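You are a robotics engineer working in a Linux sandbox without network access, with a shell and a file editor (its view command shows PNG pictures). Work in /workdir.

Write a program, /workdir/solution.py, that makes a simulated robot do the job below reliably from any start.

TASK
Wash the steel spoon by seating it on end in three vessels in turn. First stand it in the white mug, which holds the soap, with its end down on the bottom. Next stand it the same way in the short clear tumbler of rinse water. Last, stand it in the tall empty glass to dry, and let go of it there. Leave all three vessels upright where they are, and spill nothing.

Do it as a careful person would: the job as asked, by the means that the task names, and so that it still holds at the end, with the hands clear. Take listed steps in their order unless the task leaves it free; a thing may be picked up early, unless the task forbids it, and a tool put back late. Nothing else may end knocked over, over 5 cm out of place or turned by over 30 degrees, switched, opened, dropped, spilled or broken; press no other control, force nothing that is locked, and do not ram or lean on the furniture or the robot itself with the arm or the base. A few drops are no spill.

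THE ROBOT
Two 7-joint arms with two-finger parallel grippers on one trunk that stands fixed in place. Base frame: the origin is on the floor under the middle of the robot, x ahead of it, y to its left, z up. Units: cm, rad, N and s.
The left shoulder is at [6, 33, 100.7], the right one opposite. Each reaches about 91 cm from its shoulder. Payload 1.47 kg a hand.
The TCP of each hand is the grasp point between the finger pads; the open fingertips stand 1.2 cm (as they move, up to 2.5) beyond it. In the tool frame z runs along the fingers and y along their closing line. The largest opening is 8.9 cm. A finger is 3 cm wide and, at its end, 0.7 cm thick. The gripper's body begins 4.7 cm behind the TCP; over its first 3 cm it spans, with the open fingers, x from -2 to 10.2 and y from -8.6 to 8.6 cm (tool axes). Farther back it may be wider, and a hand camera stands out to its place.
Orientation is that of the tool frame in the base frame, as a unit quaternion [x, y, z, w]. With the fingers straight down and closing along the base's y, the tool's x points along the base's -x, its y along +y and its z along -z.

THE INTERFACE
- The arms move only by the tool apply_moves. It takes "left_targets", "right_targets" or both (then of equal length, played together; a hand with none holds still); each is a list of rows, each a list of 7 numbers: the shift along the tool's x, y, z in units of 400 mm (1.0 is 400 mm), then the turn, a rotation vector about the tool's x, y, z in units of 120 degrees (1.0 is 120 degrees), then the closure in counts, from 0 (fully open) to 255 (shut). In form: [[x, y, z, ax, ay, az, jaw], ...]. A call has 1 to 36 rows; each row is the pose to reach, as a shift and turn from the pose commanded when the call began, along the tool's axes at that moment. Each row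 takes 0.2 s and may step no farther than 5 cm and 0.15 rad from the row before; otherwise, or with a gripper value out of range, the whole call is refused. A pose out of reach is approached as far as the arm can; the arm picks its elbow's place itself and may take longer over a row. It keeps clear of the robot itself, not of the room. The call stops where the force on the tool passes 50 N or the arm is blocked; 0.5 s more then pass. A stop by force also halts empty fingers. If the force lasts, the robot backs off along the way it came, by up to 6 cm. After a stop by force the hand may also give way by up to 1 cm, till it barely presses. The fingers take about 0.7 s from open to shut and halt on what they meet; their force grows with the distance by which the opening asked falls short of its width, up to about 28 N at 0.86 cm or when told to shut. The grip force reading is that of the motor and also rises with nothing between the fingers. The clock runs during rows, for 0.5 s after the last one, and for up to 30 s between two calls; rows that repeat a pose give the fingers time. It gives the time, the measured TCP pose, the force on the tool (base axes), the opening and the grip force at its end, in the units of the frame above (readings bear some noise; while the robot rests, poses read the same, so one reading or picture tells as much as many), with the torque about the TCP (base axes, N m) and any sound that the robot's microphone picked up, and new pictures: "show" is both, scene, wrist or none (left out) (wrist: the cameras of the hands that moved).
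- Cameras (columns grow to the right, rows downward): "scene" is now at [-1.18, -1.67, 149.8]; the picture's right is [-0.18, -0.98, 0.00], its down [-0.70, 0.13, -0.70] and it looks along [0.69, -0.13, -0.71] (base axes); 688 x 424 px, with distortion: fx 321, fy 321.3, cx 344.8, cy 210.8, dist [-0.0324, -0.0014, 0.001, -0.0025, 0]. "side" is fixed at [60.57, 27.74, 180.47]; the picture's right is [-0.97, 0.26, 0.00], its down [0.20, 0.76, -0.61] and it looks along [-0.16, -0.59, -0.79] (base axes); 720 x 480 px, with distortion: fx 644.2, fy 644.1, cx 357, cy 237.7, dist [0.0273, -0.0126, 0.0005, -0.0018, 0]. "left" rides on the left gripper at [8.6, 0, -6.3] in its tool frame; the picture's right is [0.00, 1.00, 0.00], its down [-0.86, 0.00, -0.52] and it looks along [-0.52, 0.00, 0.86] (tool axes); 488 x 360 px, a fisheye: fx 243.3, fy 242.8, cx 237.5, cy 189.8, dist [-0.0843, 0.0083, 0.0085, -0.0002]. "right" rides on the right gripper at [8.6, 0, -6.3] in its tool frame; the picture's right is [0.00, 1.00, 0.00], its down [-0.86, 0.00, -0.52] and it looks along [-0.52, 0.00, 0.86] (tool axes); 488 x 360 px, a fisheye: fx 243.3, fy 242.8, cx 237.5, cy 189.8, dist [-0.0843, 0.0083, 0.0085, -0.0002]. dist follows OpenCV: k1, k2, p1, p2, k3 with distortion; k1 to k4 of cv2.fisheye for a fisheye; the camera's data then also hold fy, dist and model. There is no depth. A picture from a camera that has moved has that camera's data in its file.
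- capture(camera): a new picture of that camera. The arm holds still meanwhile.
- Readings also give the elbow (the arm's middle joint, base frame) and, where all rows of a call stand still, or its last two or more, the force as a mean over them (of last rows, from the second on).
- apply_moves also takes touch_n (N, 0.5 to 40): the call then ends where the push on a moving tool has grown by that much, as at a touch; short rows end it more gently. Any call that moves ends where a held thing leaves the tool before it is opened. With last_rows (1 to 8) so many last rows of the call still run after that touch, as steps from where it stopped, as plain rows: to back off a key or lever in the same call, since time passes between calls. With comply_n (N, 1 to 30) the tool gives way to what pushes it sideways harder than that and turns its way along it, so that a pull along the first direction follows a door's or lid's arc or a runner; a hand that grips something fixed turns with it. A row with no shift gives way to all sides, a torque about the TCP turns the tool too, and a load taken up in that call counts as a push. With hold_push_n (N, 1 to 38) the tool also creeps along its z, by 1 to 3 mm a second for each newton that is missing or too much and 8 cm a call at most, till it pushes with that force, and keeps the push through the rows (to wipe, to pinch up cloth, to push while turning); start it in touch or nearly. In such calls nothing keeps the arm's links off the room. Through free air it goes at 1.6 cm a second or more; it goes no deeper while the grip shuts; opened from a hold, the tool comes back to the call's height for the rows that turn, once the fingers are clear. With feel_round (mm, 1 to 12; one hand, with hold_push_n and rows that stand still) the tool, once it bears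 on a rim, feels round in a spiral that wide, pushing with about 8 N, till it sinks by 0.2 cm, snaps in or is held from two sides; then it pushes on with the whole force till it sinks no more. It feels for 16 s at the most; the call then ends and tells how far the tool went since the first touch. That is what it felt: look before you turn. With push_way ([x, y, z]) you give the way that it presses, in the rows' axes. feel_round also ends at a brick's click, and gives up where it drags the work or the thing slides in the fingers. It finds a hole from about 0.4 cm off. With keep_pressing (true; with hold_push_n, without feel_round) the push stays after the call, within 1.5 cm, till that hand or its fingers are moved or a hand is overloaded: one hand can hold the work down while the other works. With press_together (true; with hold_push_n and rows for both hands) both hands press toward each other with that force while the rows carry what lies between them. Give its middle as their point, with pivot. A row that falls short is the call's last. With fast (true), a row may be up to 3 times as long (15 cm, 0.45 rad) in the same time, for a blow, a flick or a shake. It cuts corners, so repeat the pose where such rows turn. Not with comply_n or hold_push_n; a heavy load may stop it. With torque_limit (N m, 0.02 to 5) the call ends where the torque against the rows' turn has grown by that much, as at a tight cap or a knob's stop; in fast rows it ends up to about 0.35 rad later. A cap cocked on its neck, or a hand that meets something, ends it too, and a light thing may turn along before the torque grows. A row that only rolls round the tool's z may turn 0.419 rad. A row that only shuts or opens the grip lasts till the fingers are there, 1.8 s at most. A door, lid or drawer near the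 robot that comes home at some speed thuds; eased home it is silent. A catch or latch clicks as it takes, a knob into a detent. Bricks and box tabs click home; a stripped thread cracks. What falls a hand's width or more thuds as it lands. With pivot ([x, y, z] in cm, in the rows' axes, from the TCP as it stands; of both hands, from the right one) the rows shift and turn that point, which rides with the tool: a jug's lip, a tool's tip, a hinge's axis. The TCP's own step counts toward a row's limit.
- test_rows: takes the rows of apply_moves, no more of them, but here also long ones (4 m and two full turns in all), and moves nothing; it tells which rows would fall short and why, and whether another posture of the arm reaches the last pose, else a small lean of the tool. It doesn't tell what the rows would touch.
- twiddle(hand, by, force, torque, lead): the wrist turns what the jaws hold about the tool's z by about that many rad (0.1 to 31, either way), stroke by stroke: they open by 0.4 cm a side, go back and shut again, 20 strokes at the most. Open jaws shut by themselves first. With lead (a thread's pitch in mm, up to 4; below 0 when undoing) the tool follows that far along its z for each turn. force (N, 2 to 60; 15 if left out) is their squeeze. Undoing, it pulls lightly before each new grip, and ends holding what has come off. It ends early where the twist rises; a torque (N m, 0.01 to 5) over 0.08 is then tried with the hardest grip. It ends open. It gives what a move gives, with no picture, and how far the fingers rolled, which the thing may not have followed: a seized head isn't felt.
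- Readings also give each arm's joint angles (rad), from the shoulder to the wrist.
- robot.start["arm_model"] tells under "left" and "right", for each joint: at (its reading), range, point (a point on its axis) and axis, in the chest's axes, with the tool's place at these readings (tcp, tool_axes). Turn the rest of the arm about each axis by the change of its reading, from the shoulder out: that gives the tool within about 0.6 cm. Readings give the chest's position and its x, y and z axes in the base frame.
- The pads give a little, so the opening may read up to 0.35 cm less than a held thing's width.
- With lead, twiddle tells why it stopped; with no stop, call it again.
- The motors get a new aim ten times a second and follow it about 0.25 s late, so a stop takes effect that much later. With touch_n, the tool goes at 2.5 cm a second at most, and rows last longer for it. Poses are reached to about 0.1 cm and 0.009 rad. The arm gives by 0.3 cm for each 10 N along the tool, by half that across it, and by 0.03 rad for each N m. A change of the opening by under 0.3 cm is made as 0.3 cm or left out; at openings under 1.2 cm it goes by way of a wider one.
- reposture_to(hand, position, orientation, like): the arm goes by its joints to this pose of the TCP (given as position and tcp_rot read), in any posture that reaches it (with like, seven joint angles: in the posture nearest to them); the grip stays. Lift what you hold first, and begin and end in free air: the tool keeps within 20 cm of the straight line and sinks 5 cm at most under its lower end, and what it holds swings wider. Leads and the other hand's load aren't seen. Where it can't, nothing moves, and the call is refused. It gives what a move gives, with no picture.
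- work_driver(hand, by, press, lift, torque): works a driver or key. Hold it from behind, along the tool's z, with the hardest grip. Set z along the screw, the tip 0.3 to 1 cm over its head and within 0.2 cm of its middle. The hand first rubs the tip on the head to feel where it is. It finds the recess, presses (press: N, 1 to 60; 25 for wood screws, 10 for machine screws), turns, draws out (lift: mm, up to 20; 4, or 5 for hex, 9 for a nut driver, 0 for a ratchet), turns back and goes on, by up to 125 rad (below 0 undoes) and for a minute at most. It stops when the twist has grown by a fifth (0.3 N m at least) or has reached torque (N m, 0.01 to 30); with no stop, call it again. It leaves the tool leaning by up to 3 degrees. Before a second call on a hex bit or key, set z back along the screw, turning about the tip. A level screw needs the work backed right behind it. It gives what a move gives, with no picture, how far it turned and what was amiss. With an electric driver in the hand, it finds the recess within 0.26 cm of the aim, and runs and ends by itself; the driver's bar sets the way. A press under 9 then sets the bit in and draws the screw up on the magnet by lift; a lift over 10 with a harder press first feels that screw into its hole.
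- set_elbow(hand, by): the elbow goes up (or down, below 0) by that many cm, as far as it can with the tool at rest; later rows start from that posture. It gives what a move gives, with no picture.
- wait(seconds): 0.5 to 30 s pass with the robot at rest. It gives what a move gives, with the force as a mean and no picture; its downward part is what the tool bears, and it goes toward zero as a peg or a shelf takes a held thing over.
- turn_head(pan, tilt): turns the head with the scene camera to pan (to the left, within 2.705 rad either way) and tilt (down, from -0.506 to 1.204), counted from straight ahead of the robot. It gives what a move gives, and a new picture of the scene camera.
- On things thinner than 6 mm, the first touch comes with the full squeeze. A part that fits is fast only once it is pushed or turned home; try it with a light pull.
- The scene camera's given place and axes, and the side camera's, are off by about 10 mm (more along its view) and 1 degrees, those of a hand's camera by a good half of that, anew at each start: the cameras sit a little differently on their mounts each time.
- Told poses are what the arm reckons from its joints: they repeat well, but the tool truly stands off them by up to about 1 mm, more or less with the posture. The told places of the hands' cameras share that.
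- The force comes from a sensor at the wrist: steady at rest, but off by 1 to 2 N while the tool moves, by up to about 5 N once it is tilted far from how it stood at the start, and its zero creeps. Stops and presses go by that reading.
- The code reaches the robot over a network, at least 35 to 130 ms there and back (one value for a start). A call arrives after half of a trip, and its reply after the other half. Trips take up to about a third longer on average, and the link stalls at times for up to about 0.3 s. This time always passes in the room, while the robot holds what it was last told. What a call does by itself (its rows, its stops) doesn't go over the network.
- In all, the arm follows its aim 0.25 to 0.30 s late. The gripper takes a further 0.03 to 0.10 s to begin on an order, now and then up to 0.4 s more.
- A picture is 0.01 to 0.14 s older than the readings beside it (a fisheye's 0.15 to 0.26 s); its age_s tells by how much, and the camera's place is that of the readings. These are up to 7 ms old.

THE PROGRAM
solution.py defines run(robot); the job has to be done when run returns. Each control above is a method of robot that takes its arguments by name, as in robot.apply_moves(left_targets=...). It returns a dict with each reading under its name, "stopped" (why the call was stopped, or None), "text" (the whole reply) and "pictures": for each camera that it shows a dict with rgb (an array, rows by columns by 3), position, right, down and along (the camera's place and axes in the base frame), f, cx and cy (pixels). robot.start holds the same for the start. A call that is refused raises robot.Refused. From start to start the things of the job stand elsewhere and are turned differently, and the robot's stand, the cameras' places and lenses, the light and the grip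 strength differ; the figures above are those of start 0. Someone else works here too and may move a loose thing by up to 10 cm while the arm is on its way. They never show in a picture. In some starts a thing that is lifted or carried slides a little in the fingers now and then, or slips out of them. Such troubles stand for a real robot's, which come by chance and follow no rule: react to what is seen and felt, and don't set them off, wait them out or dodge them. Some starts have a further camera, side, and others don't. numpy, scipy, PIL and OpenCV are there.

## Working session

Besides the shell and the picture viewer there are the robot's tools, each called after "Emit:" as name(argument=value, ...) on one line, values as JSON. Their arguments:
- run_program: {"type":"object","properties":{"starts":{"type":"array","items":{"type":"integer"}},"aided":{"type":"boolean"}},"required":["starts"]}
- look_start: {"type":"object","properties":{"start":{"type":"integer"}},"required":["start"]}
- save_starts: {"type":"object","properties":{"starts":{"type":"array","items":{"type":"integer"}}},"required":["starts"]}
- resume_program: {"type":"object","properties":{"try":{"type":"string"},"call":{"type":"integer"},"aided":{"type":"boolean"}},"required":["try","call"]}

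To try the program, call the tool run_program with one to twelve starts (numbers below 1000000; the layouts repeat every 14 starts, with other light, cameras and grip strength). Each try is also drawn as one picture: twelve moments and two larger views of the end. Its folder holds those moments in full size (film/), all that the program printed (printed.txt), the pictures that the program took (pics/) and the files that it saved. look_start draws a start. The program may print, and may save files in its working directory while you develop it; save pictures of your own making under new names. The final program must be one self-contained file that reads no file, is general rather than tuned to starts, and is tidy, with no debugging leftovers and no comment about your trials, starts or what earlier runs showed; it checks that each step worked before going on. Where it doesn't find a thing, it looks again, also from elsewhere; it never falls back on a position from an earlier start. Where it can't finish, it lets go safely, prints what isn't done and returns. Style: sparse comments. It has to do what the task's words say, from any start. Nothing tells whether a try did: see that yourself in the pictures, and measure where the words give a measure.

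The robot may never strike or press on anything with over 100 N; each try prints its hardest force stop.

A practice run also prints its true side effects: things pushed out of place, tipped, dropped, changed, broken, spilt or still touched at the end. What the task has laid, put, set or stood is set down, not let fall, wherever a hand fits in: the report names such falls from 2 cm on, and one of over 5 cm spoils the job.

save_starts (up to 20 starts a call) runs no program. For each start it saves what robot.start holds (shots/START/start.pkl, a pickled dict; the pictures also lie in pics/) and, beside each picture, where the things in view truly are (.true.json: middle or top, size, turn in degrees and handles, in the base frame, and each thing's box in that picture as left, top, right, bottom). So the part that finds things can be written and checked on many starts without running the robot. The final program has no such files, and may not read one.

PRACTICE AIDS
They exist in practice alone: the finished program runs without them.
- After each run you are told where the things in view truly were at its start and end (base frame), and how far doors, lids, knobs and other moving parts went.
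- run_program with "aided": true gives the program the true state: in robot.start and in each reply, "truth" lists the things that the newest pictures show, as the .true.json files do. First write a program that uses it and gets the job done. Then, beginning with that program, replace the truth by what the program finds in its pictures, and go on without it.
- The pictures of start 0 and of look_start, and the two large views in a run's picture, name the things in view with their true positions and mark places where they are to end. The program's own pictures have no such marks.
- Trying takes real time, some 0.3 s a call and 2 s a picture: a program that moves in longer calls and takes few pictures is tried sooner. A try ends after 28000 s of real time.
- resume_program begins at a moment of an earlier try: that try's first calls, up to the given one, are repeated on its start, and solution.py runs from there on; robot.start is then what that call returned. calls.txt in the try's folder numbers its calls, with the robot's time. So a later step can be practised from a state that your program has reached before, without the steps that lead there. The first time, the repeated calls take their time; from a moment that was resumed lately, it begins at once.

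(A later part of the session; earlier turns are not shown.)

```bash
cd /workdir && ls && ls dev runs && wc -l src/*.py && cat src/0_head.py src/1_arm.py
```

```text
dev
pics
runs
shots
solution.py
src
src_013
src_aided
start0
dev:
aided.py
base.py
build.sh
cal_006_start10.pkl
cal_006_start3.pkl
cal_006_start9.pkl
cal_007_start0.pkl
cal_007_start1.pkl
cal_007_start11.pkl
cal_007_start12.pkl
cal_007_start13.pkl
cal_007_start17.pkl
cal_007_start2.pkl
cal_007_start4.pkl
cal_007_start5.pkl
cal_007_start6.pkl
cal_007_start7.pkl
cal_007_start8.pkl
cal_008_start20.pkl
cal_008_start23.pkl
cal_015_start6.pkl
common.py
dry.py
e1.py
e10.py
e11.py
e12.py
e13.py
e14.py
e15.py
e16.py
e17.py
e18.py
e19.py
e2.py
e20.py
e21.py
e22.py
e23.py
e24.py
e25.py
e26.py
e27.py
e28.py
e29.py
e3.py
e30.py
e31.py
e32.py
e33.py
e34.py
e35.py
e36.py
e37.py
e38.py
e39.py
e4.py
e40.py
e41.py
e42.py
e43.py
e5.py
e6.py
e7.py
e8.py
e9.py
ed.py
feas.py
feas2.py
feas3.py
force1.py
force2.py
force3.py
held.pkl
lib.py
m0.png
m1.png
m2.png
ov.py
ov2.py
p1.py
p2.py
p3.py
p4.py
p40.py
p41.py
p42.py
p43.py
p44.py
p45.py
p46.py
p5.py
p6.py
post.pkl
pre.txt
rec.py
rep.pkl
replay.py
replay2.py
rows.pkl
shape.py
show.py
slim.pkl
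slim.py
sol_008.py

runs:
002_start9
003_start9
004_start9
005_start0
005_start13
005_start3
005_start9
006_start1
006_start10
006_start3
006_start9
007_start0
007_start1
007_start11
007_start12
007_start13
007_start17
007_start2
007_start4
007_start5
007_start6
007_start7
007_start8
008_start20
008_start21
008_start22
008_start23
008_start24
008_start25
008_start26
008_start27
009_start26
010_start26
011_start26
012_start2
013_start0
013_start10
013_start3
013_start9
014_start1
014_start10
014_start2
014_start3
014_start5
014_start9
015_start11
015_start12
015_start13
015_start2
015_start3
015_start4
015_start5
015_start6
015_start7
015_start8
015_start9
016_start13
  136 src/0_head.py
  361 src/1_arm.py
  172 src/2_cam.py
  235 src/3_see.py
  153 src/4_job.py
  453 src/5_wash.py
 1510 total
"""Stand a spoon, bowl down, in the mug, the tumbler and the tall glass, and leave it in the last.

One hand picks the spoon up near its middle and passes it to the other, which holds the
handle's end by its flat faces. Lengths are in cm, and poses are 4 x 4 matrices.
"""
from collections import namedtuple
from contextlib import suppress
from itertools import combinations, product

import cv2
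import numpy as np
from scipy.optimize import least_squares
from scipy.spatial.transform import Rotation

X, Y, Z = np.eye(3)
COUNTER = 91.5
OPEN = 8.9
FINGERTIP = 2.5
PICKING_GAP = 2.8
PASSING_GAP = 3.4
RELEASE_GAP = 4.0
STANDOFF = 8.0
CAMERAS = ("scene", "left", "right")

Vessel = namedtuple("Vessel", "rim height floor radius")
VESSELS = {
    "mug": Vessel(3.8, 9.6, 0.6, 4.0),
    "tumbler": Vessel(3.9, 9.1, 1.1, 4.0),
    "tall glass": Vessel(3.75, 15.0, 1.1, 4.6),
}
LAST = "tall glass"

# Other things, as upright cylinders: radius, foot and top.
MUG_HANDLE = (7.7, 1.5, 8.5)
STANDING_SPOON = (9, 0, 20)
PAN = [(12.4, 0, 11), (16.9, 7.5, 10), (14.5, 7.5, 14)]
BOTTLE = (3.6, 0, 22)

# The spoon as it lies, from the handle's end to the bowl's tip: half width, edge and keel height.
SPOON_LENGTH = 18.9
SPOON_PROFILE = np.array([
    (0.0, 0.35, 0.34, 0.18), (0.6, 0.6, 0.25, 0.09), (1.2, 0.62, 0.19, 0.03), (2.0, 0.6, 0.18, 0.02),
    (3.0, 0.58, 0.24, 0.08), (4.0, 0.55, 0.35, 0.19), (5.5, 0.49, 0.58, 0.42), (9.0, 0.37, 1.28, 1.12),
    (11.0, 0.28, 1.6, 1.44), (12.0, 0.28, 1.69, 1.53), (12.7, 0.36, 1.58, 1.38), (13.2, 0.9, 1.45, 0.75),
    (14.1, 1.58, 1.3, 0.3), (15.6, 1.95, 1.3, 0.1), (17.2, 1.63, 1.3, 0.22), (18.3, 1.1, 1.32, 0.55),
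    (18.9, 0.35, 1.3, 1.0)])

# The fitted kitchen as boxes, from the front right corner of the counter's top.
BACK_ROW = 44
FURNITURE = np.array([
    [(-1, 0, -92), (65, 200, 0)],
    [(-11.5, -80, -92), (70, -2, 90)],
    [(-19.5, -10, -20), (-11, -5.5, 70)],
    [(33, -2, 43.5), (70, 70, 130)],
    [(30, 25, 47.5), (34, 40, 53)],
    [(BACK_ROW, -2, 0), (70, 70, 28)]])
UNSURVEYED = np.array([[(0, 0, 0), (45, 75, 16)], [(30, 0, 0), (45, 25, 22)]])


class Trouble(Exception):
    """A step did not work out."""


class Moved(Trouble):
    """A thing is not where it was taken to be."""


class NoWay(Trouble):
    """An arm cannot get to where it is wanted."""


def unit(v):
    return v / np.linalg.norm(v, axis=-1, keepdims=True)


def turn(axis, angle):
    """Rotations about a coordinate axis, for any array of angles."""
    i, j = (axis + 1) % 3, (axis + 2) % 3
    rot = np.zeros(np.shape(angle) + (3, 3))
    rot[..., axis, axis] = 1
    rot[..., i, i] = rot[..., j, j] = np.cos(angle)
    rot[..., j, i] = np.sin(angle)
    rot[..., i, j] = -rot[..., j, i]
    return rot


def axes(z, x):
    z = unit(z)
    x = unit(x - z * np.sum(x * z, -1, keepdims=True))
    return np.stack(np.broadcast_arrays(x, np.cross(z, x), z), -1)


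def pose(rot=np.eye(3), at=(0, 0, 0)):
    out = np.zeros(np.broadcast_shapes(np.shape(rot)[:-2], np.shape(at)[:-1]) + (4, 4))
    out[..., :3, :3], out[..., :3, 3], out[..., 3, 3] = rot, at, 1
    return out


def nudge(six):
    return pose(Rotation.from_rotvec(six[..., 3:]).as_matrix(), six[..., :3])


def place(frame, points):
    return points @ np.swapaxes(frame[..., :3, :3], -1, -2) + frame[..., None, :3, 3]


inv = np.linalg.inv
norm = np.linalg.norm


def spoon_shape(s):
    return [np.interp(s, SPOON_PROFILE[:, 0], column) for column in SPOON_PROFILE.T[1:]]


def spoon_point(s):
    _, edge, keel = spoon_shape(s)
    return np.stack([s, np.zeros_like(s), (edge + keel) / 2], -1)


def spoon_section(s):
    """The frame at a place along the spoon, with x along it and z out of its face."""
    return pose(turn(1, np.arctan2(spoon_shape(s - 2.2)[1] - spoon_shape(s + 2.2)[1], 4.4)), spoon_point(s))


SPOON_AXIS = pose(turn(1, -0.04), spoon_point(16.5))


def along_spoon(spoon, s):
    return place(spoon, spoon_point(np.array([s])))[..., 0, :]


def apart(first, second):
    """The greater distance between like ends of two spoon poses."""
    return max(norm(along_spoon(first, s) - along_spoon(second, s)) for s in (0.0, SPOON_LENGTH))


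# ---------------------------------------------------------------- arms and room

def chain(start, end, radius, count):
    return [(*point, radius) for point in np.linspace(start, end, count)]


LINK_BALLS = {link: np.array(balls) for link, balls in {
    1: chain((0, 7, 0), (0, 7, 11), 5.5, 3) + chain((0, 0, 12), (0, 0, 18), 4.8, 2),
    2: [(2, 0, -6, 4.8)] + chain((5.2, 0, 0), (5.2, -6.5, 0), 5.0, 2),
    3: chain((-3.5, -6, 4), (-7, -4, 8), 4.6, 2) + chain((-7.7, 0, 8), (-7.7, 0, 21), 4.3, 4),
    4: chain((0, -3, -9), (0, -5, -4), 4.2, 2) + [(0, -5, 0, 4.5)],
    5: chain((0, 0, 0), (-7.6, 0, -0.5), 4.7, 3) + chain((-7.6, 0, 4), (-7.6, 0, 8), 4.3, 2),
}.items()}
LINK_COUNT = sum(map(len, LINK_BALLS.values()))
FINGER_COUNT = 24
HEAD_BALLS = np.array(chain((-8, 0, 80), (-8, 0, 140), 6, 7) + [(-5, 0, 151, 11)])
HAND_CAMERA = pose(axes(np.array([-0.52, 0, 0.86]), Y), (8.6, 0, -6.3))
SIGHT = HAND_CAMERA @ pose(turn(0, 0.3))


def hand_balls(gap):
    """Spheres round the gripper in its tool frame, the fingers first."""
    fingers, body = [], []
    for side in (-1, 1):
        for x in (-0.8, 0.8):
            fingers += chain((x, side * (gap / 2 + 0.3), 1.8), (x, side * (gap / 2 + 0.4), -0.4), 0.8, 3)
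            fingers += chain((x / 2, side * (gap / 2 + 1.0), -1.6), (x / 2, side * 2.0, -4.5), 1.3, 3)
        body += chain((0, side * (gap / 2 + 2.2), -2.5), (0, side * (gap * 0.4 + 4.0), -4.2), 1.2, 2)
        body += [(0, side * (gap * 0.2 + 4.2), -6.0, 1.2)]
        body += [(0, side * 3.0, -6.5, 2.6), (0, side * 2.5, -9.5, 3.2), (0, side * 1.7, -13, 3.8)]
    body += [(0, 0, -6.8, 2.7), (0, 4.5, -16, 1.4), (8.6, 0, -7.6, 2.4)]
    body += chain((4.2, 0, -11.8), (6.5, 0, -10), 1.2, 2) + chain((-4.6, 0, -9.3), (-4.6, 0, -11.8), 2.3, 2)
    return np.array(fingers + body)


def spoon_balls():
    s = np.linspace(0.5, SPOON_LENGTH - 1, 10)
    return np.column_stack([spoon_point(s), spoon_shape(s)[0] + 0.6])


class Arm:
    """Kinematics, shape and latest readings of one arm."""

    def __init__(self, name, start):
        model = start["arm_model"][name]
        points = np.array(model["point"] + [model["tcp"]])
        self.name = name
        self.shoulder = points[0] + start["chest position"]
        self.offsets, self.signs = np.zeros((7, 3)), np.zeros(7)
        rot = np.eye(3)
        for i, axis in enumerate(unit(np.array(model["axis"]))):
            rot = rot @ Rotation.from_rotvec(-axis * model["at"][i]).as_matrix()
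            self.offsets[i] = rot @ (points[i + 1] - points[i])
            self.signs[i] = np.sign((rot @ axis).sum())
        self.low, self.high = (np.array(model["range"]) + (0.15, -0.15)).T
        self.low[[3, 5]], self.high[[3, 5]] = (0.68, -1.1), (2.65, 2.4)
        self.spoon = None
        self.jaw = round(255 * (1 - start[name + "_finger_gap"] / OPEN))
        self.read(start)
        self.aim = self.tool

    def read(self, reply):
        self.q = np.array(reply[self.name + "_joint angles"])
        self.gap = reply[self.name + "_finger_gap"]
        self.force = np.array(reply[self.name + "_wrist_force"])
        self.tool = pose(Rotation.from_quat(reply[self.name + "_tcp_rot"]).as_matrix(),
                         reply[self.name + "_position"])

    def frames(self, q):
        """The poses of the seven links and of the tool."""
        rot, at, out = np.eye(3), self.shoulder, []
        for i in range(7):
            rot = rot @ turn(2 - i % 2, self.signs[i] * q[..., i])
            out.append(pose(rot, at))
            at = at + rot @ self.offsets[i]
        return out + [pose(rot @ turn(2, np.pi), at)]

    def balls(self, q, gap, spoon=None):
        frames = self.frames(q)
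        parts = [(frames[link], balls) for link, balls in LINK_BALLS.items()] + [(frames[7], hand_balls(gap))]
        if spoon is not None:
            parts.append((frames[7] @ spoon, spoon_balls()))
        centres = np.concatenate([place(frame, balls[:, :3]) for frame, balls in parts], -2)
        return centres.astype(np.float32), np.concatenate([balls[:, 3] for _, balls in parts]).astype(np.float32)

    def padded(self, q):
        """The balls that the other arm is to keep out of."""
        centres, radii = self.balls(q, self.gap)
        radii[:LINK_COUNT] += 2
        return centres, radii

    def swivel(self, q):
        """How far the elbow is swung aside from straight above the line to the wrist."""
        frames = self.frames(q)
        elbow, wrist = (frames[i][..., :3, 3] - self.shoulder for i in (3, 5))
        up, aside, _ = np.einsum("...ji,...j->i...", axes(wrist, Z), elbow)
        return np.abs(np.arctan2(aside, up))

    def strides(self, way):
        """A way in steps so short that the arm keeps to the postures, shortest with the elbow aside."""
        steps = []
        for start, end in zip([self.q] + way, way):
            q = np.linspace(start, end, 41)
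            effort = np.cumsum(np.append(0, norm(end - start) / 40 / np.where(self.swivel(q[1:]) > 0.45, 0.4, 0.8)))
            shares = np.interp(np.linspace(0, effort[-1], int(effort[-1]) + 2)[1:], effort, np.linspace(0, 1, 41))
            steps += list(start + np.outer(shares, end - start))
        return steps

    def within_limits(self, q):
        return np.all((q > self.low) & (q < self.high), -1)

    def postures(self, tools, swivels=20):
        """Joint angles that reach the tool poses, and the index of the pose for each."""
        upper, fore = self.offsets[:3].sum(0), self.offsets[3:5].sum(0)
        crank = -self.offsets[5, 0]
        rot7 = tools[:, None, :3, :3] @ turn(2, np.pi)
        hub = tools[:, None, :3, 3] - rot7[..., 2] * self.offsets[5:, 2].sum() - self.shoulder
        hub = np.einsum("...ji,...j->...i", rot7, hub)
        radial, axial = np.hypot(hub[..., 0], hub[..., 1]), hub[..., 2]

        def elbow(span2):
            bend = np.arccos(np.clip((span2 - upper @ upper - fore @ fore) / (2 * norm(upper) * norm(fore)), -1, 1))
            q4 = bend + np.arctan2(upper[0], upper[2]) - np.arctan2(fore[0], fore[2])
            return q4, turn(1, -q4) @ upper + fore

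        swivel = np.tile(np.linspace(-np.pi, np.pi, swivels, endpoint=False) + 0.01, 2)
        flip = np.repeat([-1, 1], swivels)
        _, wrist = elbow((flip * radial + crank) ** 2 + axial ** 2)
        wy = np.minimum(0.98 * np.abs(wrist[..., 0]), radial) * np.sin(swivel)
        hx = flip * np.sqrt(np.maximum(radial ** 2 - wy ** 2, 0))
        q7 = np.arctan2(wy, hx) - np.arctan2(hub[..., 1], hub[..., 0])
        q4, wrist = elbow((hx + crank) ** 2 + wy ** 2 + axial ** 2)
        sine = -wy / (wrist[..., 0] - 1e-9)
        q5 = np.arctan2(sine, np.sign(np.cos(swivel)) * np.sqrt(np.maximum(1 - sine ** 2, 0)))
        q6 = np.arctan2(wrist[..., 0] * np.cos(q5), wrist[..., 2]) - np.arctan2(hx + crank, axial)
        good = (np.abs(sine) <= 1) & (q4 > self.low[3]) & (q4 < self.high[3])
        index = np.nonzero(good)[0]
        q4, q5, q6, q7 = q4[good], q5[good], q6[good], q7[good]
        rot3 = rot7[index, 0] @ turn(2, -q7) @ turn(1, -q6) @ turn(2, -q5) @ turn(1, -q4)
        q1, q3 = np.arctan2(rot3[:, 1, 2], rot3[:, 0, 2]), np.arctan2(rot3[:, 2, 1], -rot3[:, 2, 0])
        q2 = np.arccos(np.clip(rot3[:, 2, 2], -1, 1))
        q = np.vstack([np.column_stack([q1, q2, q3, q4, q5, q6, q7]),
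                       np.column_stack([q1 + np.pi, -q2, q3 + np.pi, q4, q5, q6, q7])])
        q = (q * self.signs + np.pi) % (2 * np.pi) - np.pi
        good = self.within_limits(q)
        return q[good], np.tile(index, 2)[good]

    def shifted(self, q, shift, steps=4):
        """The postures after a straight move of the tool, and whether the arm gets there."""
        goal = self.frames(q)[7]
        goal[:, :3, 3] += shift
        for left in [*range(steps, 0, -1), 1, 1]:
            frames = self.frames(q)
            spin = np.stack([frames[i][:, :3, 2 - i % 2] * self.signs[i] for i in range(7)], 1)
            lever = np.stack([frames[7][:, :3, 3] - frames[i][:, :3, 3] for i in range(7)], 1)
            jac = np.concatenate([np.cross(spin, lever), 30 * spin], 2)
            twist = np.cross(frames[7][:, :3, :3], goal[:, :3, :3], axis=1).sum(2) / 2
            error = np.concatenate([goal[:, :3, 3] - frames[7][:, :3, 3], 30 * twist], 1)
            gram = np.swapaxes(jac, 1, 2) @ jac + 0.1 * np.eye(6)
            q = q + np.clip(jac @ np.linalg.solve(gram, error[..., None] / left), -0.25, 0.25)[..., 0]
        return q, (norm(error, axis=1) < 0.15) & self.within_limits(q)


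def box_distance(excess):
    return np.sqrt(sum(np.maximum(e, 0) ** 2 for e in excess)) + np.minimum(np.maximum.reduce(excess), 0)


def ball_distance(centres, others, radii):
    others = others.astype(np.float32)
    squared = (centres ** 2).sum(-1)[..., None] + (others ** 2).sum(-1)[..., None, :]
    squared -= 2 * centres @ np.swapaxes(others, -1, -2)
    return (np.sqrt(np.maximum(squared, 0)) - radii.astype(np.float32)).min(-1)


def arm_room(first, second):
    """The room between the balls of two arms, beyond a wide margin round their links."""
    (a, a_radii), (b, b_radii), n = first, second, LINK_COUNT
    return np.minimum((ball_distance(a[..., :n, :], b, b_radii) - a_radii[:n]).min(-1),
                      (ball_distance(a[..., n:, :], b[..., :n, :], b_radii[:n]) - a_radii[n:]).min(-1)) - 5


def crowding(room):
    """The cost of having only so much room to spare."""
    return 3 * np.exp(-np.maximum(room, 0) / 1.2) + np.where(room < 0, 100 - 20 * room, 0)


def elbow_cost(q):
    """The cost of a sharply bent or nearly straight arm."""
    return 5 * np.maximum(q[..., 3] - 1.95, 0) + 4 * np.maximum(0.95 - q[..., 3], 0)


class Room:
    """The furniture, and the things on the counter as upright cylinders (x, y, radius, foot, top)."""

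    def __init__(self, corner):
        self.corner = corner
        self.vessels = {}
        self.clutter = []
        self.surveyed = False

    def point(self, *at):
        return place(self.corner, np.array([at], float))[0]

    def cylinders(self, bare):
        found = list(self.clutter)
        for name, at in self.vessels.items():
            parts = [(VESSELS[name].radius, 0, VESSELS[name].height)] + [MUG_HANDLE] * (name == "mug")
            found += [(*at, *part) for part in (parts if bare else [STANDING_SPOON])]
        return found

    def clearance(self, arm, q, gap, spoon=None, other=None):
        """The room that each posture leaves, beyond a margin that is wider for the links."""
        if len(q) > 1500:
            return np.concatenate([self.clearance(arm, part, gap, spoon, other)
                                   for part in np.array_split(q, len(q) // 750)])
        centres, radii = arm.balls(q, gap, spoon)
        room = 12 * (1.13 - arm.swivel(q))
        if other is not None:
            others, sizes = other.balls(other.q, other.gap, other.spoon)
            room = np.minimum(room, arm_room((centres, radii), (others, sizes)))
        radii[:LINK_COUNT] += 1.5
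        local = np.moveaxis(place(inv(self.corner), centres), -1, 0).astype(np.float32)
        boxes = FURNITURE if self.surveyed else np.concatenate([FURNITURE, UNSURVEYED])
        gaps = [box_distance([np.maximum(a - v, v - b) for v, a, b in zip(local, *box)]) - 0.5
                for box in boxes.tolist()]
        gaps[0][:, LINK_COUNT:LINK_COUNT + FINGER_COUNT] += 4
        x, y, z = np.moveaxis(centres, -1, 0)
        for cx, cy, radius, foot, top in np.array(self.cylinders(self.surveyed)).tolist():
            gaps.append(box_distance([np.hypot(x - cx, y - cy) - radius,
                                      np.maximum(z - COUNTER - top, COUNTER + foot - z)]))
        gaps.append(ball_distance(centres, HEAD_BALLS[:, :3], HEAD_BALLS[:, 3]))
        if other is not None:
            gaps.append(ball_distance(centres, others[LINK_COUNT:], sizes[LINK_COUNT:]) - 1)
        return np.minimum((np.minimum.reduce(gaps) - radii).min(-1), room)

    def options(self, arm, tools, gap, back=None, spoon=None, other=None):
        """Postures for the tool poses, after backing off by `back`: angles, pose index and cost."""
        q, index = arm.postures(tools)
        room = self.clearance(arm, q, gap, spoon if back is None else None, other)
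        strain = np.exp((arm.low - q) / 0.12).sum(1) + np.exp((q - arm.high) / 0.12).sum(1)
        good = room > 0
        for _ in range(0 if back is None else 2):
            q, index, room, strain = q[good], index[good], room[good], strain[good]
            q, good = arm.shifted(q, np.broadcast_to(back, (len(tools), 3))[index] / 2)
            room = np.minimum(room, self.clearance(arm, q, gap, None, other))
            good &= room > 0
        strain += np.exp((arm.low - q) / 0.12).sum(1) + np.exp((q - arm.high) / 0.12).sum(1)
        cost = crowding(room) + elbow_cost(q) + 0.4 * strain + 0.15 * norm(q - arm.q, axis=1)
        return q[good], index[good], cost[good]

    def free(self, points):
        """The distance from points on the counter to its edges and to what stands on it."""
        things = np.array([cylinder for cylinder in self.cylinders(True) if cylinder[3] == 0])
        x, y, _ = np.moveaxis(place(inv(self.corner), points), -1, 0)
        return np.minimum.reduce([x, y, BACK_ROW - x, ball_distance(points[..., :2], things[:, :2], things[:, 2])])

    def leeway(self, lying):
        balls = spoon_balls()
        return self.free(place(lying, balls[:, :3])) - balls[:, 3]

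    def exposure(self, points):
        """How far points lie outside the part of the counter where a spoon is carried."""
        local = place(inv(self.corner), points)
        return np.maximum(7 - local[..., 0], 0) + np.maximum(local[..., 1] - 38, 0)

    def route(self, arm, goal, other, rng):
        """Postures on a clear way to the goal, straight in the joints between them."""
        ends = np.array([arm.q, goal])
        end_room = np.minimum(self.clearance(arm, ends, arm.gap, arm.spoon, other), 1.5) - 0.3
        count = int(np.clip(np.abs(goal - arm.q).max() / 0.25, 4, 10))

        def judge(paths, count):
            mix = np.linspace(0, 1, count, endpoint=False)[:, None]
            q = (paths[:, :-1, None] * (1 - mix) + paths[:, 1:, None] * mix).reshape(-1, 7)
            room = self.clearance(arm, q, arm.gap, arm.spoon, other)
            need = np.minimum((end_room + 2 * norm(q[:, None] - ends, axis=2)).min(1), 1.2)
            cost = 0.3 * np.maximum(4 - room, 0) ** 2 + elbow_cost(q)
            if arm.spoon is not None:
                middle = place(arm.frames(q)[7] @ arm.spoon, spoon_point(np.array([11.0])))[:, 0]
                cost += 0.5 * self.exposure(middle) + 0.2 * np.maximum(middle[:, 2] - COUNTER - 28, 0)
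            lack = np.maximum(need - room, 0).reshape(len(paths), -1).max(1)
            length = np.sqrt(3 * (np.diff(paths, axis=1) ** 2).sum((1, 2)))
            return length + cost.reshape(len(paths), -1).mean(1) + 5 * lack + 3 * (lack > 0), lack

        best = np.linspace(arm.q, goal, 4)
        cost, lack = judge(best[None], 30)
        if lack[0] == 0 and cost[0] < norm(goal - arm.q) + 1:
            return [goal]
        for attempt in range(5):
            best = np.linspace(arm.q, goal, 4)
            for spread in np.geomspace(0.5 + 0.2 * attempt, 0.06, 10 + 3 * attempt):
                paths = np.repeat(best[None], 50, 0)
                noise = rng.normal(size=(49, 1, 7)) + 0.7 * rng.normal(size=(49, 2, 7))
                noise *= spread * rng.uniform(0.2, 1, (49, 1, 1))
                paths[1:, 1:3] = np.clip(paths[1:, 1:3] + noise, arm.low, arm.high)
                best = paths[np.argmin(judge(paths, count + 3 * attempt)[0])]
            if judge(best[None], 40)[1][0] < 0.3:
                return list(best[1:])
        raise NoWay(f"no clear way for the {arm.name} arm")


def cheapest(index, cost, count):
    """For each of `count` poses its least cost, and the option that has it."""
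    least, which = np.full(count, np.inf), np.zeros(count, int)
    order = np.argsort(-cost)
    least[index[order]], which[index[order]] = cost[order], order
    return least, which


# ---------------------------------------------------------------- grips, as tool poses in the spoon's frame

def edge_grip(s, lean, side):
    """From above across the handle, with the lowest edge of the fingers on the counter."""
    rot = axes(np.array([np.sin(lean), 0, -np.cos(lean)]), side * X)
    shift = 1.5 * np.cos(lean) * np.clip(lean / 0.35, -1, 1)
    return pose(rot, np.array([s + shift, 0, 1.5 * abs(np.sin(lean))]) - FINGERTIP * rot[:, 2])


def flat_grip(s, slant, side, camera):
    """On the spoon's faces, the fingers slanted from square to it toward the bowl."""
    along = spoon_section(s)[:3, 0]
    z = along * np.sin(slant) + side * Y * np.cos(slant)
    return pose(axes(z, camera * along), spoon_point(s) - 0.8 * z)


def grip_room(held, grip):
    """The room between the hand that holds the spoon and one that comes to take it."""
    holder, taker = hand_balls(PASSING_GAP - 0.8), hand_balls(PASSING_GAP)
    coming = place(grip @ pose(at=np.outer([0, -2, -4, -7], Z)), taker[:, :3])
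    leaving = place(held @ pose(at=np.outer([0, -3, -6], Z)), holder[:, :3])
    return min((ball_distance(coming, leaving[0], holder[:, 3]) - taker[:, 3]).min(),
               (ball_distance(leaving, coming[0], taker[:, 3]) - holder[:, 3]).min())


def stood(at, vessel):
    """Poses of the spoon on its tip in a vessel, and a cost for each by its lean."""
    tip = spoon_point(SPOON_LENGTH)
    upright = axes(spoon_point(1.5) - spoon_point(16.5), Y).T
    leans = [np.zeros(3)] + [0.14 * turn(2, a) @ X for a in np.arange(4) * np.pi / 2]
    rots = np.array([Rotation.from_rotvec(lean).as_matrix() @ turn(2, yaw) @ upright
                     for lean in leans for yaw in np.arange(24) * np.pi / 12])
    tilt = np.repeat(np.cross(leans, Z), 24, 0)
    origin = np.array([*at, 0]) - rots @ spoon_point(16.5)
    origin[:, 2] = COUNTER + vessel.floor - (rots @ tip)[:, 2]
    return pose(rots, origin), 6 * norm(tilt, axis=1)


def hover(vessel):
    return vessel.height - vessel.floor + 2.5


def level(spoon):
    """The frame on the counter under a lying spoon."""
    return pose(axes(Z, spoon[:3, 0]), (*place(spoon, spoon_point(np.array([8.0])))[0, :2], COUNTER)) @ pose(at=-8 * X)


END_GRIPS = [(flat_grip(2.2, *shape), 6.0) for shape in product((-0.2, 0.3, 0.8, 1.3), (-1, 1), (-1, 1))]
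BETWEEN_GRIPS = [(flat_grip(s, slant, side, camera), 0.5 * (s > 13))
                 for s, slant, side, camera in product((6.5, 8.0, 10.0, 16.0), (0, -0.6), (-1, 1), (-1, 1))]
```

```bash
cd /workdir && cat src/2_cam.py src/3_see.py
```

```text
# ---------------------------------------------------------------- pictures

def blur(image, sigma):
    return cv2.GaussianBlur(np.asarray(image, np.float32), (0, 0), sigma)


class View:
    """A picture with its camera model, and a mask of what the robot itself does not hide."""

    def __init__(self, name, picture, arms, errors):
        self.name, self.lens, self.errors = name, picture, errors
        rot = Rotation.from_matrix(np.column_stack([picture[k] for k in ("right", "down", "along")]))
        self.told = pose(rot.as_matrix(), picture["position"])
        self.body = [np.concatenate(part) for part in zip(*(arm.balls(arm.q, arm.gap) for arm in arms.values()))]
        # How a likely error of the mount (six columns) or of a joint (seven) moves the camera.
        self.play = np.eye(6, 13) * np.repeat((1.5, 0.02) if name == "scene" else (0.6, 0.012), 3)[:, None]
        for i, link in enumerate(arms[name].frames(arms[name].q)[:7] if name in arms else ()):
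            axis, at = (inv(self.told) @ link)[:3, [2 - i % 2, 3]].T
            self.play[:, 6 + i] = 0.002 * np.concatenate([np.cross(at, axis), axis])
        self.rgb = np.asarray(picture["rgb"], np.float32)
        self.gray = self.rgb.mean(2)
        self.clear = self.unhidden()
        self.edges = edge_field(np.log(self.rgb + 25), 0.025)

    @property
    def frame(self):
        return self.told @ nudge(self.play @ self.errors[CAMERAS.index(self.name)])

    def pixels(self, points):
        x, y, z = np.moveaxis(place(inv(self.frame), points), -1, 0)
        k = list(self.lens.get("dist", ())) + [0] * 5
        radial = np.hypot(x, y) + 1e-9
        angle = np.arctan2(radial, z)
        if self.lens.get("model") == "fisheye":
            bent = np.minimum(angle, 1.5)
            scale = angle * np.polyval([k[3], k[2], k[1], k[0], 1], bent ** 2) / radial
            u, v = x * scale, y * scale
        else:
            r = np.tan(np.minimum(angle, 1.1))
            a, b = x * r / radial, y * r / radial
            scale = np.polyval([k[4], k[1], k[0], 1], r * r)
            u = a * scale + 2 * k[2] * a * b + k[3] * (r * r + 2 * a * a)
            v = b * scale + 2 * k[3] * a * b + k[2] * (r * r + 2 * b * b)
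        return np.stack([u * self.lens["f"] + self.lens["cx"],
                         v * self.lens.get("fy", self.lens["f"]) + self.lens["cy"]], -1).astype(np.float32)

    def outline(self, centre, radius):
        ray = centre - self.frame[:3, 3]
        ring = turn(2, np.arange(24) * np.pi / 12) @ X
        grown = radius / np.sqrt(max(1 - (radius / norm(ray)) ** 2, 0.05))
        return self.pixels(place(pose(axes(ray, X + 0.31 * Y), centre), grown * ring)).round().astype(np.int32)

    def unhidden(self):
        eye, along = self.frame[:3, 3], self.frame[:3, 2]
        mask = np.zeros(self.gray.shape, np.float32)
        cv2.fillPoly(mask, [self.outline(eye + along, np.sin(1.06))], 1)
        for centre, radius in zip(*self.body):
            if radius + 1.5 < norm(centre - eye) < 4 * (centre - eye) @ along:
                cv2.fillPoly(mask, [self.outline(centre, radius)], 0)
        mask[:3] = mask[-3:] = mask[:, :3] = mask[:, -3:] = 0
        return mask

    def sample(self, image, points):
        """The image's values at an array of points, and whether each is in sight."""
        uv = self.pixels(points)
        seen = cv2.remap(self.clear, uv, None, cv2.INTER_NEAREST)
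        return cv2.remap(image, uv, None, cv2.INTER_LINEAR, borderMode=cv2.BORDER_REPLICATE), seen

    def grain(self, points):
        """The size of a pixel at the points."""
        return norm(points - self.frame[:3, 3], axis=-1) / self.lens["f"]


def sheet(frame, low, high, step, height=0.0):
    """A level grid of points."""
    x, y = np.meshgrid(np.arange(low[0], high[0], step), np.arange(low[1], high[1], step), indexing="ij")
    return place(frame, np.stack([x, y, np.full_like(x, height)], -1))


def summit(score):
    return np.unravel_index(np.argmax(score), score.shape)


def find_corner(views, guess, span, yaws, step):
    """The corner where the light stone ends, ahead and to the right, and how plain it is."""
    edge, band, reach = int(36 / step), int(3 / step), span + 3
    best = (-np.inf, guess)
    for yaw in yaws:
        frame = guess @ pose(turn(2, yaw))
        grid = sheet(frame, (-reach, -reach), (reach + 36, reach + 36), step)
        stone, weight = 0, 0
        for view in views:
            light, seen = view.sample(view.rgb.min(2), grid)
            if seen.mean() > 0.05:
                stone = stone + seen * np.clip(2.5 * light / np.percentile(light[seen > 0], 90) - 0.7, 0, 1)
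                weight = weight + seen
        if np.ndim(weight) == 0:
            continue
        sums = [cv2.integral(np.float64(a)) for a in (stone, weight)]
        i, j = np.mgrid[band:band + int(2 * span / step), band:band + int(2 * span / step)]

        def mean(a, b, c, d):
            total, count = (s[i + b, j + d] - s[i + a, j + d] - s[i + b, j + c] + s[i + a, j + c] for s in sums)
            return (total + 10) / (count + 20)

        front = mean(0, band, 0, edge) - mean(-band, 0, 0, edge)
        right = mean(0, edge, 0, band) - mean(0, edge, -band, 0)
        score = (front + right + np.minimum(front, right)) / 3 * mean(0, edge, 0, edge) ** (span > 10) * (1 - yaw ** 2)
        at = summit(score)
        if score[at] > best[0]:
            best = (score[at], pose(frame[:3, :3], grid[i[at], j[at]] - frame[:3, :2].sum(1) * step / 2))
    return best[1], best[0]


def speckle(view, grid, step):
    """The stone's pattern as the view shows it on a grid."""
    gray, seen = view.sample(view.gray, grid)
    ray = grid - view.frame[:3, 3]
    seen *= view.grain(grid) * norm(ray, axis=-1) / np.abs(ray[..., 2]) < 0.55
    return (blur(gray, 0.2 / step) + 5) / (blur(gray, 0.7 / step) + 5) - 1, seen


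def pattern_matches(views, corner, slack):
    """Pairs of places on the counter where two views show the same bit of its pattern."""
    step, half = 0.2, 16
    wide = half + int(slack / step)
    grid = sheet(corner, (-slack, -slack), (46 + slack, 46 + slack), step)
    maps = [speckle(view, grid, step) for view in views]
    for a, b in combinations(range(len(views)), 2):
        (first, seen_first), (second, seen_second) = maps[a], maps[b]
        for i, j in product(range(wide, len(grid) - wide, 28), repeat=2):
            patch = np.s_[i - half:i + half, j - half:j + half]
            if min(seen_first[patch].mean(), seen_second[patch].mean()) < 0.95:
                continue
            around = second[i - wide:i + wide, j - wide:j + wide]
            fit = cv2.matchTemplate(np.tanh(8 * around), np.tanh(8 * first[patch]), cv2.TM_CCOEFF_NORMED)
            u, v = np.add(summit(fit[1:-1, 1:-1]), 1)
            lines = fit[u - 1:u + 2, v].copy(), fit[u, v - 1:v + 2].copy()
            fit[max(u - 4, 0):u + 5, max(v - 4, 0):v + 5] = 0
            if lines[0][1] > max(0.5, fit.max() + 0.15):
                fine = [(p - r) / (2 * (p + r - 2 * q) - 1e-9) for p, q, r in lines]
                shift = (np.array([u, v]) + fine - (wide - half)) * step
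                yield a, b, grid[i, j], grid[i, j] + corner[:3, :2] @ shift


def calibrate(views, errors, corner):
    """Fit the errors of the cameras' mounts and arms, so that all views of the counter agree."""
    camera = [CAMERAS.index(view.name) for view in views]
    told, play = np.array([view.told for view in views]), np.array([view.play for view in views])
    for slack in (6, 2):
        matches = list(pattern_matches(views, corner, slack))
        if len(matches) < 30:
            raise Trouble("the pictures of the counter do not match")
        which = np.array([m[:2] for m in matches])
        undo = inv(np.array([view.frame for view in views]))[which]
        rays = place(undo, np.array([m[2:] for m in matches])[..., None, :])

        def misfit(trial):
            frames = (told @ nudge(np.einsum("nij,nj->ni", play, trial.reshape(errors.shape)[camera])))[which]
            eye = frames[..., :3, 3]
            ray = place(frames, rays)[..., 0, :] - eye
            hit = eye[..., :2] + ray[..., :2] * (COUNTER - eye[..., 2:]) / ray[..., 2:]
            return np.concatenate([(hit[:, 0] - hit[:, 1]).ravel() / 0.12, 0.5 * trial])

        for loss in ("soft_l1", "cauchy"):
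            result = least_squares(misfit, errors.flatten(), loss=loss)
            errors.flat = result.x
    dbg("calibration", len(matches), 0.12 * np.median(np.abs(result.fun)), np.abs(errors).max(1))
    for view in views:
        view.clear = view.unhidden()


# ---------------------------------------------------------------- outlines

def edge_field(image, floor):
    """Each pixel's edge as a vector at twice the gradient's angle, near 1 long on a clean edge."""
    image = blur(image, 0.6)
    gx, gy = (cv2.Scharr(image, cv2.CV_32F, *order) / 32 for order in ((1, 0), (0, 1)))
    power = blur((gx * gx + gy * gy).mean(2), 0.9)
    field = blur(np.stack([(gx * gx - gy * gy).mean(2), (2 * gx * gy).mean(2)], -1), 0.9)
    return field / (0.75 * power + 0.5 * blur(power, 2.5) + floor ** 2)[..., None]


def changes(first, second):
    """The edges of what has moved between two views from one place."""
    lit = (np.minimum(first.gray, second.gray) > 25) & (np.maximum(first.gray, second.gray) < 235)
    gain = np.median(second.gray[lit] / first.gray[lit]) if lit.any() else 1.0
    return edge_field(second.rgb - np.minimum(gain * first.rgb, 255), 3.0)


def support(view, edges, lines):
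    """How well each piece of some polylines lies on an edge, and how much of it is in sight."""
    uv = view.pixels(lines)
    middle, (du, dv) = (uv[:, 1:] + uv[:, :-1]) / 2, np.moveaxis(np.diff(uv, axis=1), -1, 0)
    field = cv2.remap(edges, middle, None, cv2.INTER_LINEAR)
    square = du * du + dv * dv + 1e-9
    along = ((dv * dv - du * du) * field[..., 0] - 2 * du * dv * field[..., 1]) / square
    return along, cv2.remap(view.clear, middle, None, cv2.INTER_NEAREST) * np.minimum(np.sqrt(square) / 3, 1)


def edge_sheet(views, grid, step):
    """The edges that the views agree on in a level plane."""
    total, weight = 0, 1.5
    for view in views:
        field, seen = view.sample(view.edges, grid)
        root = np.sqrt(field[..., 0] + 1j * field[..., 1])
        along_x, along_y = np.gradient(view.pixels(grid) @ [1, -1j])
        normal = (root * along_x).real + 1j * (root * along_y).real
        flat = seen * np.abs(root) ** 2 * np.exp(2j * np.angle(normal))
        flat = np.stack([flat.real, flat.imag], -1)
        total, weight = total + flat - seen[..., None] * blur(flat, 2.5 / step), weight + seen
    return np.float32(np.moveaxis(total, -1, 0) / weight)


def votes(sheets, line, step):
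    """The support for a polyline at every place, from the sheet given for each of its pieces."""
    middle, (dx, dy) = (line[1:] + line[:-1])[:, :2] / 2, unit(np.diff(line[:, :2], axis=0)).T
    total = np.zeros(sheets[0].shape[1:], np.float32)
    rows, columns = total.shape
    for edges, (i, j), a, b in zip(sheets, np.round(middle / step).astype(int), dy * dy - dx * dx, -2 * dx * dy):
        part = edges[:, max(i, 0):rows + min(i, 0), max(j, 0):columns + min(j, 0)]
        total[max(-i, 0):rows + min(-i, 0), max(-j, 0):columns + min(-j, 0)] += float(a) * part[0] + float(b) * part[1]
    return total / len(middle)


def summits(score, count, spacing):
    score = score.copy()
    for _ in range(count):
        at = summit(score)
        yield score[at], at
        cv2.circle(score, (int(at[1]), int(at[0])), int(spacing), -1, -1)


def ring(at, radius, height, count=40):
    at = np.asarray(at, float)
    centre = np.concatenate([at, np.full_like(at[..., :1], COUNTER + height)], -1)
    return centre[..., None, :] + radius * turn(2, np.linspace(0, 2 * np.pi, count + 1)) @ X


def fit_ring(views, at, radius, height, reach=0.5):
    """The best place for a rim near a guess, and its mean support."""
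    for step, span in ((0.15, reach), (0.05, 0.15)):
        places = sheet(pose(at=(*at, 0)), (-span, -span), (span + 0.01, span + 0.01), step).reshape(-1, 3)[:, :2]
        rings = ring(places, radius, height)
        along, seen = np.concatenate([support(view, view.edges, rings) for view in views], -1)
        score = (along * seen).sum(1) / (seen.sum(1) + 6)
        at = places[np.argmax(score)]
    return at, score.max()


def find_rings(views, corner, radius, height, far=(46, 52), step=0.15):
    """Level rims of one size with their support, the plainest first."""
    grid = sheet(corner, (-5, -5), far, step, height)
    line = ring((0, 0), radius, 0)
    score = votes([edge_sheet(views, grid, step)] * len(line), line, step)
    fits = [fit_ring(views, grid[at][:2], radius, height) for _, at in summits(score, 4, 1.5 * radius / step)]
    dbg("rings", height, np.array([f[1] for f in fits]))
    return sorted(fits, key=lambda fit: -fit[1])


def balanced(view, corner):
    """The picture in units of the stone's own colour."""
    colours, seen = view.sample(view.rgb, sheet(corner, (0, 0), (42, 42), 0.5))
    return (view.rgb + 1) / (np.median(colours[seen >= seen.max()], 0) + 1)


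def mean_seen(views, images, points):
    """The mean of the images at the points over the views that see them, drawn to 0 where few do."""
    values, seen = np.stack([view.sample(np.float32(image), points) for view, image in zip(views, images)], 1)
    return (values * seen).sum(0) / (seen.sum(0) + 0.5)


def find_vessels(views, corner):
    """Where the vessels stand. Of the two low rims the mug's is the lighter."""
    mug, tumbler, glass = VESSELS.values()
    rim, height = (mug.rim + tumbler.rim) / 2, (mug.height + tumbler.height) / 2
    low = find_rings(views, corner, rim, height)[:2]
    tall = find_rings(views, corner, glass.rim, glass.height)[:1]
    light = [balanced(view, corner).mean(2) for view in views]
    low.sort(key=lambda fit: -mean_seen(views, light, ring([fit[0]], rim, height)).mean())
    dbg("light", np.array([mean_seen(views, light, ring([fit[0]], rim, height)).mean() for fit in low]))
    places, scores = zip(*low, *tall)
    if min(scores) < 0.3 or min(norm(a - b) for a, b in combinations(places, 2)) < 7:
        raise Trouble("not all three vessels were found")
    return {name: fit_ring(views, at, vessel.rim, vessel.height)[0]
            for (name, vessel), at in zip(VESSELS.items(), places)}


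def find_clutter(views, corner):
    """Cylinders round the pot and the colander with their handles, and round the purple-capped bottle."""
    found = [(*at, *part) for at, score in find_rings(views, corner, 11.8, 10.6, (60, 80), 0.25)[:2]
             for part in PAN if score > 0.3]
    purple = []
    for view in views:
        red, green, blue = np.moveaxis(blur(balanced(view, corner), 1), -1, 0)
        purple.append(np.minimum(red, blue) > 1.25 * green + 0.04)
    grid = sheet(corner, (0, 0), (50, 60), 0.4, BOTTLE[2] - 2)
    cap = blur(mean_seen(views, purple, grid), 2)
    dbg("cap", cap.max())
    return found + [(*grid[summit(cap)][:2], *BOTTLE)] * bool(cap.max() > 0.3)


SECTIONS = np.concatenate([[0, 0.25], np.linspace(0.6, 12.2, 19), np.linspace(12.7, 18.3, 12), [18.65, 18.9]])


def spoon_outline(spoons, eye):
    """The closed outline of each spoon pose as seen from a place."""
    width, edge, keel = spoon_shape(SECTIONS)
    eye = np.einsum("nji,nj->ni", spoons[:, :3, :3], eye - spoons[:, :3, 3])
    sides = []
    for side in (-1, 1):
        across, down = side * (eye[:, 2:] - edge) * width, np.maximum(side * eye[:, 1:2], 0) * (edge - keel)
        size = np.hypot(across, down) + 1e-9
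        sides.append(np.stack(np.broadcast_arrays(SECTIONS, width * across / size,
                                                  edge - (edge - keel) * down / size), -1)[:, ::side])
    return place(spoons, np.concatenate(sides + [sides[0][:, :1]], 1))


def spoon_support(shots, spoons):
    """The summed support for spoon poses, and the amount of outline in sight."""
    total, amount = 0, 0
    for view, edges, frame in shots:
        along, seen = support(view, edges, spoon_outline(frame @ spoons, view.frame[:3, 3]))
        total, amount = total + (along * seen).sum(1), amount + seen.sum(1)
    return total, amount


def still(views):
    """A shot is a view, its edges and the frame that carries the spoon. These are of a spoon at rest."""
    return [(view, view.edges, np.eye(4)) for view in views]


def fit_spoon(shots, poses_of, spread, rng, count=6000):
    """Search the six numbers that `poses_of` turns into spoon poses. Gives the pose and its mean support."""
    spread, middle = np.asarray(spread, float), place(poses_of(np.zeros((1, 6))), spoon_point(np.array([10.0])))[0]
    trials = np.clip(rng.normal(size=(count, 6)) * np.linspace(0, 1.6, count)[:, None], -3, 3) * spread
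    for size, keep, children in ((0.4, 60, 30), (0.25, 40, 30), (0.15, 25, 40), (0.1, 12, 60), (0.06, 8, 60),
                                 (0.04, 6, 60), (0.03, 4, 60), (0.02, 1, 1)):
        blurred = []
        for view, edges, frame in shots:
            sigma = size / view.grain(place(frame, middle))[0]
            blurred.append((view, blur(edges, sigma) * np.float32(np.hypot(1, sigma / 2.5)), frame))
        total, amount = np.hstack([spoon_support(blurred, poses_of(part))
                                   for part in np.array_split(trials, len(trials) // 1000 + 1)])
        doubt = np.log1p((trials / (spread + 1e-9)) ** 2).sum(1)
        best = np.argsort(0.15 * amount + doubt - total)[:keep]
        steps = np.minimum(spread, size * np.array([1.5, 1, 1, 0.6, 0.12, 0.12]))
        noise = rng.normal(size=(keep, children, 6)) * steps * np.linspace(0, 1.3, children)[:, None]
        trials = np.clip((trials[best, None] + noise).reshape(-1, 6), -3 * spread, 3 * spread)
    return poses_of(trials)[0], total[best[0]] / (amount[best[0]] + 15)


FACE_DOWN = pose(at=12 * X) @ pose(turn(1, -0.03) @ turn(0, np.pi)) @ pose(at=(-12, 0, -1.7))


def fit_lying(views, guess, rng, lengthwise=0.7):
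    pivot = pose(at=spoon_point(11.5))
    rocking = 0.01 if guess[2, 2] > 0 else 0.07
    return fit_spoon(still(views), lambda six: guess @ pivot @ nudge(six) @ inv(pivot),
                     (lengthwise, 0.4, 0.05, 0.12, rocking, 0.04), rng, int(2000 * lengthwise))


def find_lying(views, room, rng, step=0.2):
    """The spoon on the counter, either face up, and its mean support. Only the free counter counts."""
    heights = np.array([0.3, 0.85, 1.4])
    grid = sheet(room.corner, (-4, -2), (BACK_ROW + 2, 62), step)
    free = np.float32(np.clip(room.free(grid) - 0.5, 0, 1))
    sheets = [free * edge_sheet(views, grid + height * Z, step) for height in heights]
    guesses = []
    for face, yaw in product((np.eye(4), FACE_DOWN), np.arange(144) * np.pi / 72):
        spoon = pose(turn(2, yaw)) @ pose(at=-10 * X) @ face
        line = spoon_outline(spoon[None], 100 * Z)[0]
        score = votes([sheets[i] for i in np.abs(line[:, 2:] - heights).argmin(1)], line, step)
        guesses += [(value, pose(room.corner[:3, :3], grid[at]) @ spoon) for value, at in summits(score, 2, 4 / step)]
    kept = []
    for _, guess in sorted(guesses, key=lambda guess: -guess[0]):
        if len(kept) < 4 and all(apart(guess, other) > 2 for other in kept):
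            kept.append(guess)
    fits = [fit_lying(views, level(guess) @ face, rng) for guess in kept for face in (np.eye(4), FACE_DOWN)]
    fits = [(spoon, plain * np.clip(room.leeway(spoon) / 2 + 0.5, 0.4, 1).mean()) for spoon, plain in fits]
    dbg("lying", np.array([f[1] for f in fits]), np.array(sorted(g[0] for g in guesses))[[-1, -10, -30]])
    return max(fits, key=lambda fit: fit[1])


def find_standing(shots, at, vessel, rng):
    """The spoon in a vessel, leaning on the rim with its bowl at the far wall, and its mean support."""

    def leaning(six):
        back, aside, rise, inset, roll, bearing = six.T
        bowl = np.column_stack([-1.4 - back, aside, vessel.floor + 2.2 + rise])
        rest = np.outer(vessel.rim - 0.6 - inset, X) + vessel.height * Z
        rot = axes(bowl - rest, -Z) @ turn(2, roll) @ turn(1, -np.pi / 2)
        return pose(turn(2, bearing), (*at, COUNTER)) @ pose(rot, bowl) @ inv(SPOON_AXIS)

    return fit_spoon(shots, leaning, (0.7, 0.25, 0.15, 0.35, 0.5, 3), rng, 20000)


def fit_held(shots, held, rng, width, roll):
    """The spoon's pose in the tool frame. It may have slid, rolled, and turned about the closing line."""
    section = spoon_section(np.clip(place(inv(held), Z[None])[0, 0], 1, SPOON_LENGTH - 1))
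    pivot = held @ section @ pose(turn(0, roll))
    closing = np.abs(pivot[1, :3])
    spread = width * np.concatenate([(1.2, 0.6, 0.6) - 0.45 * closing, (0.12, 0.05, 0.05) + 0.15 * closing])
    held, plain = fit_spoon(shots, lambda six: pivot @ nudge(six) @ inv(section), spread, rng, int(6000 * width ** 2))
    return held, plain * (0.9 if roll else 1)
```

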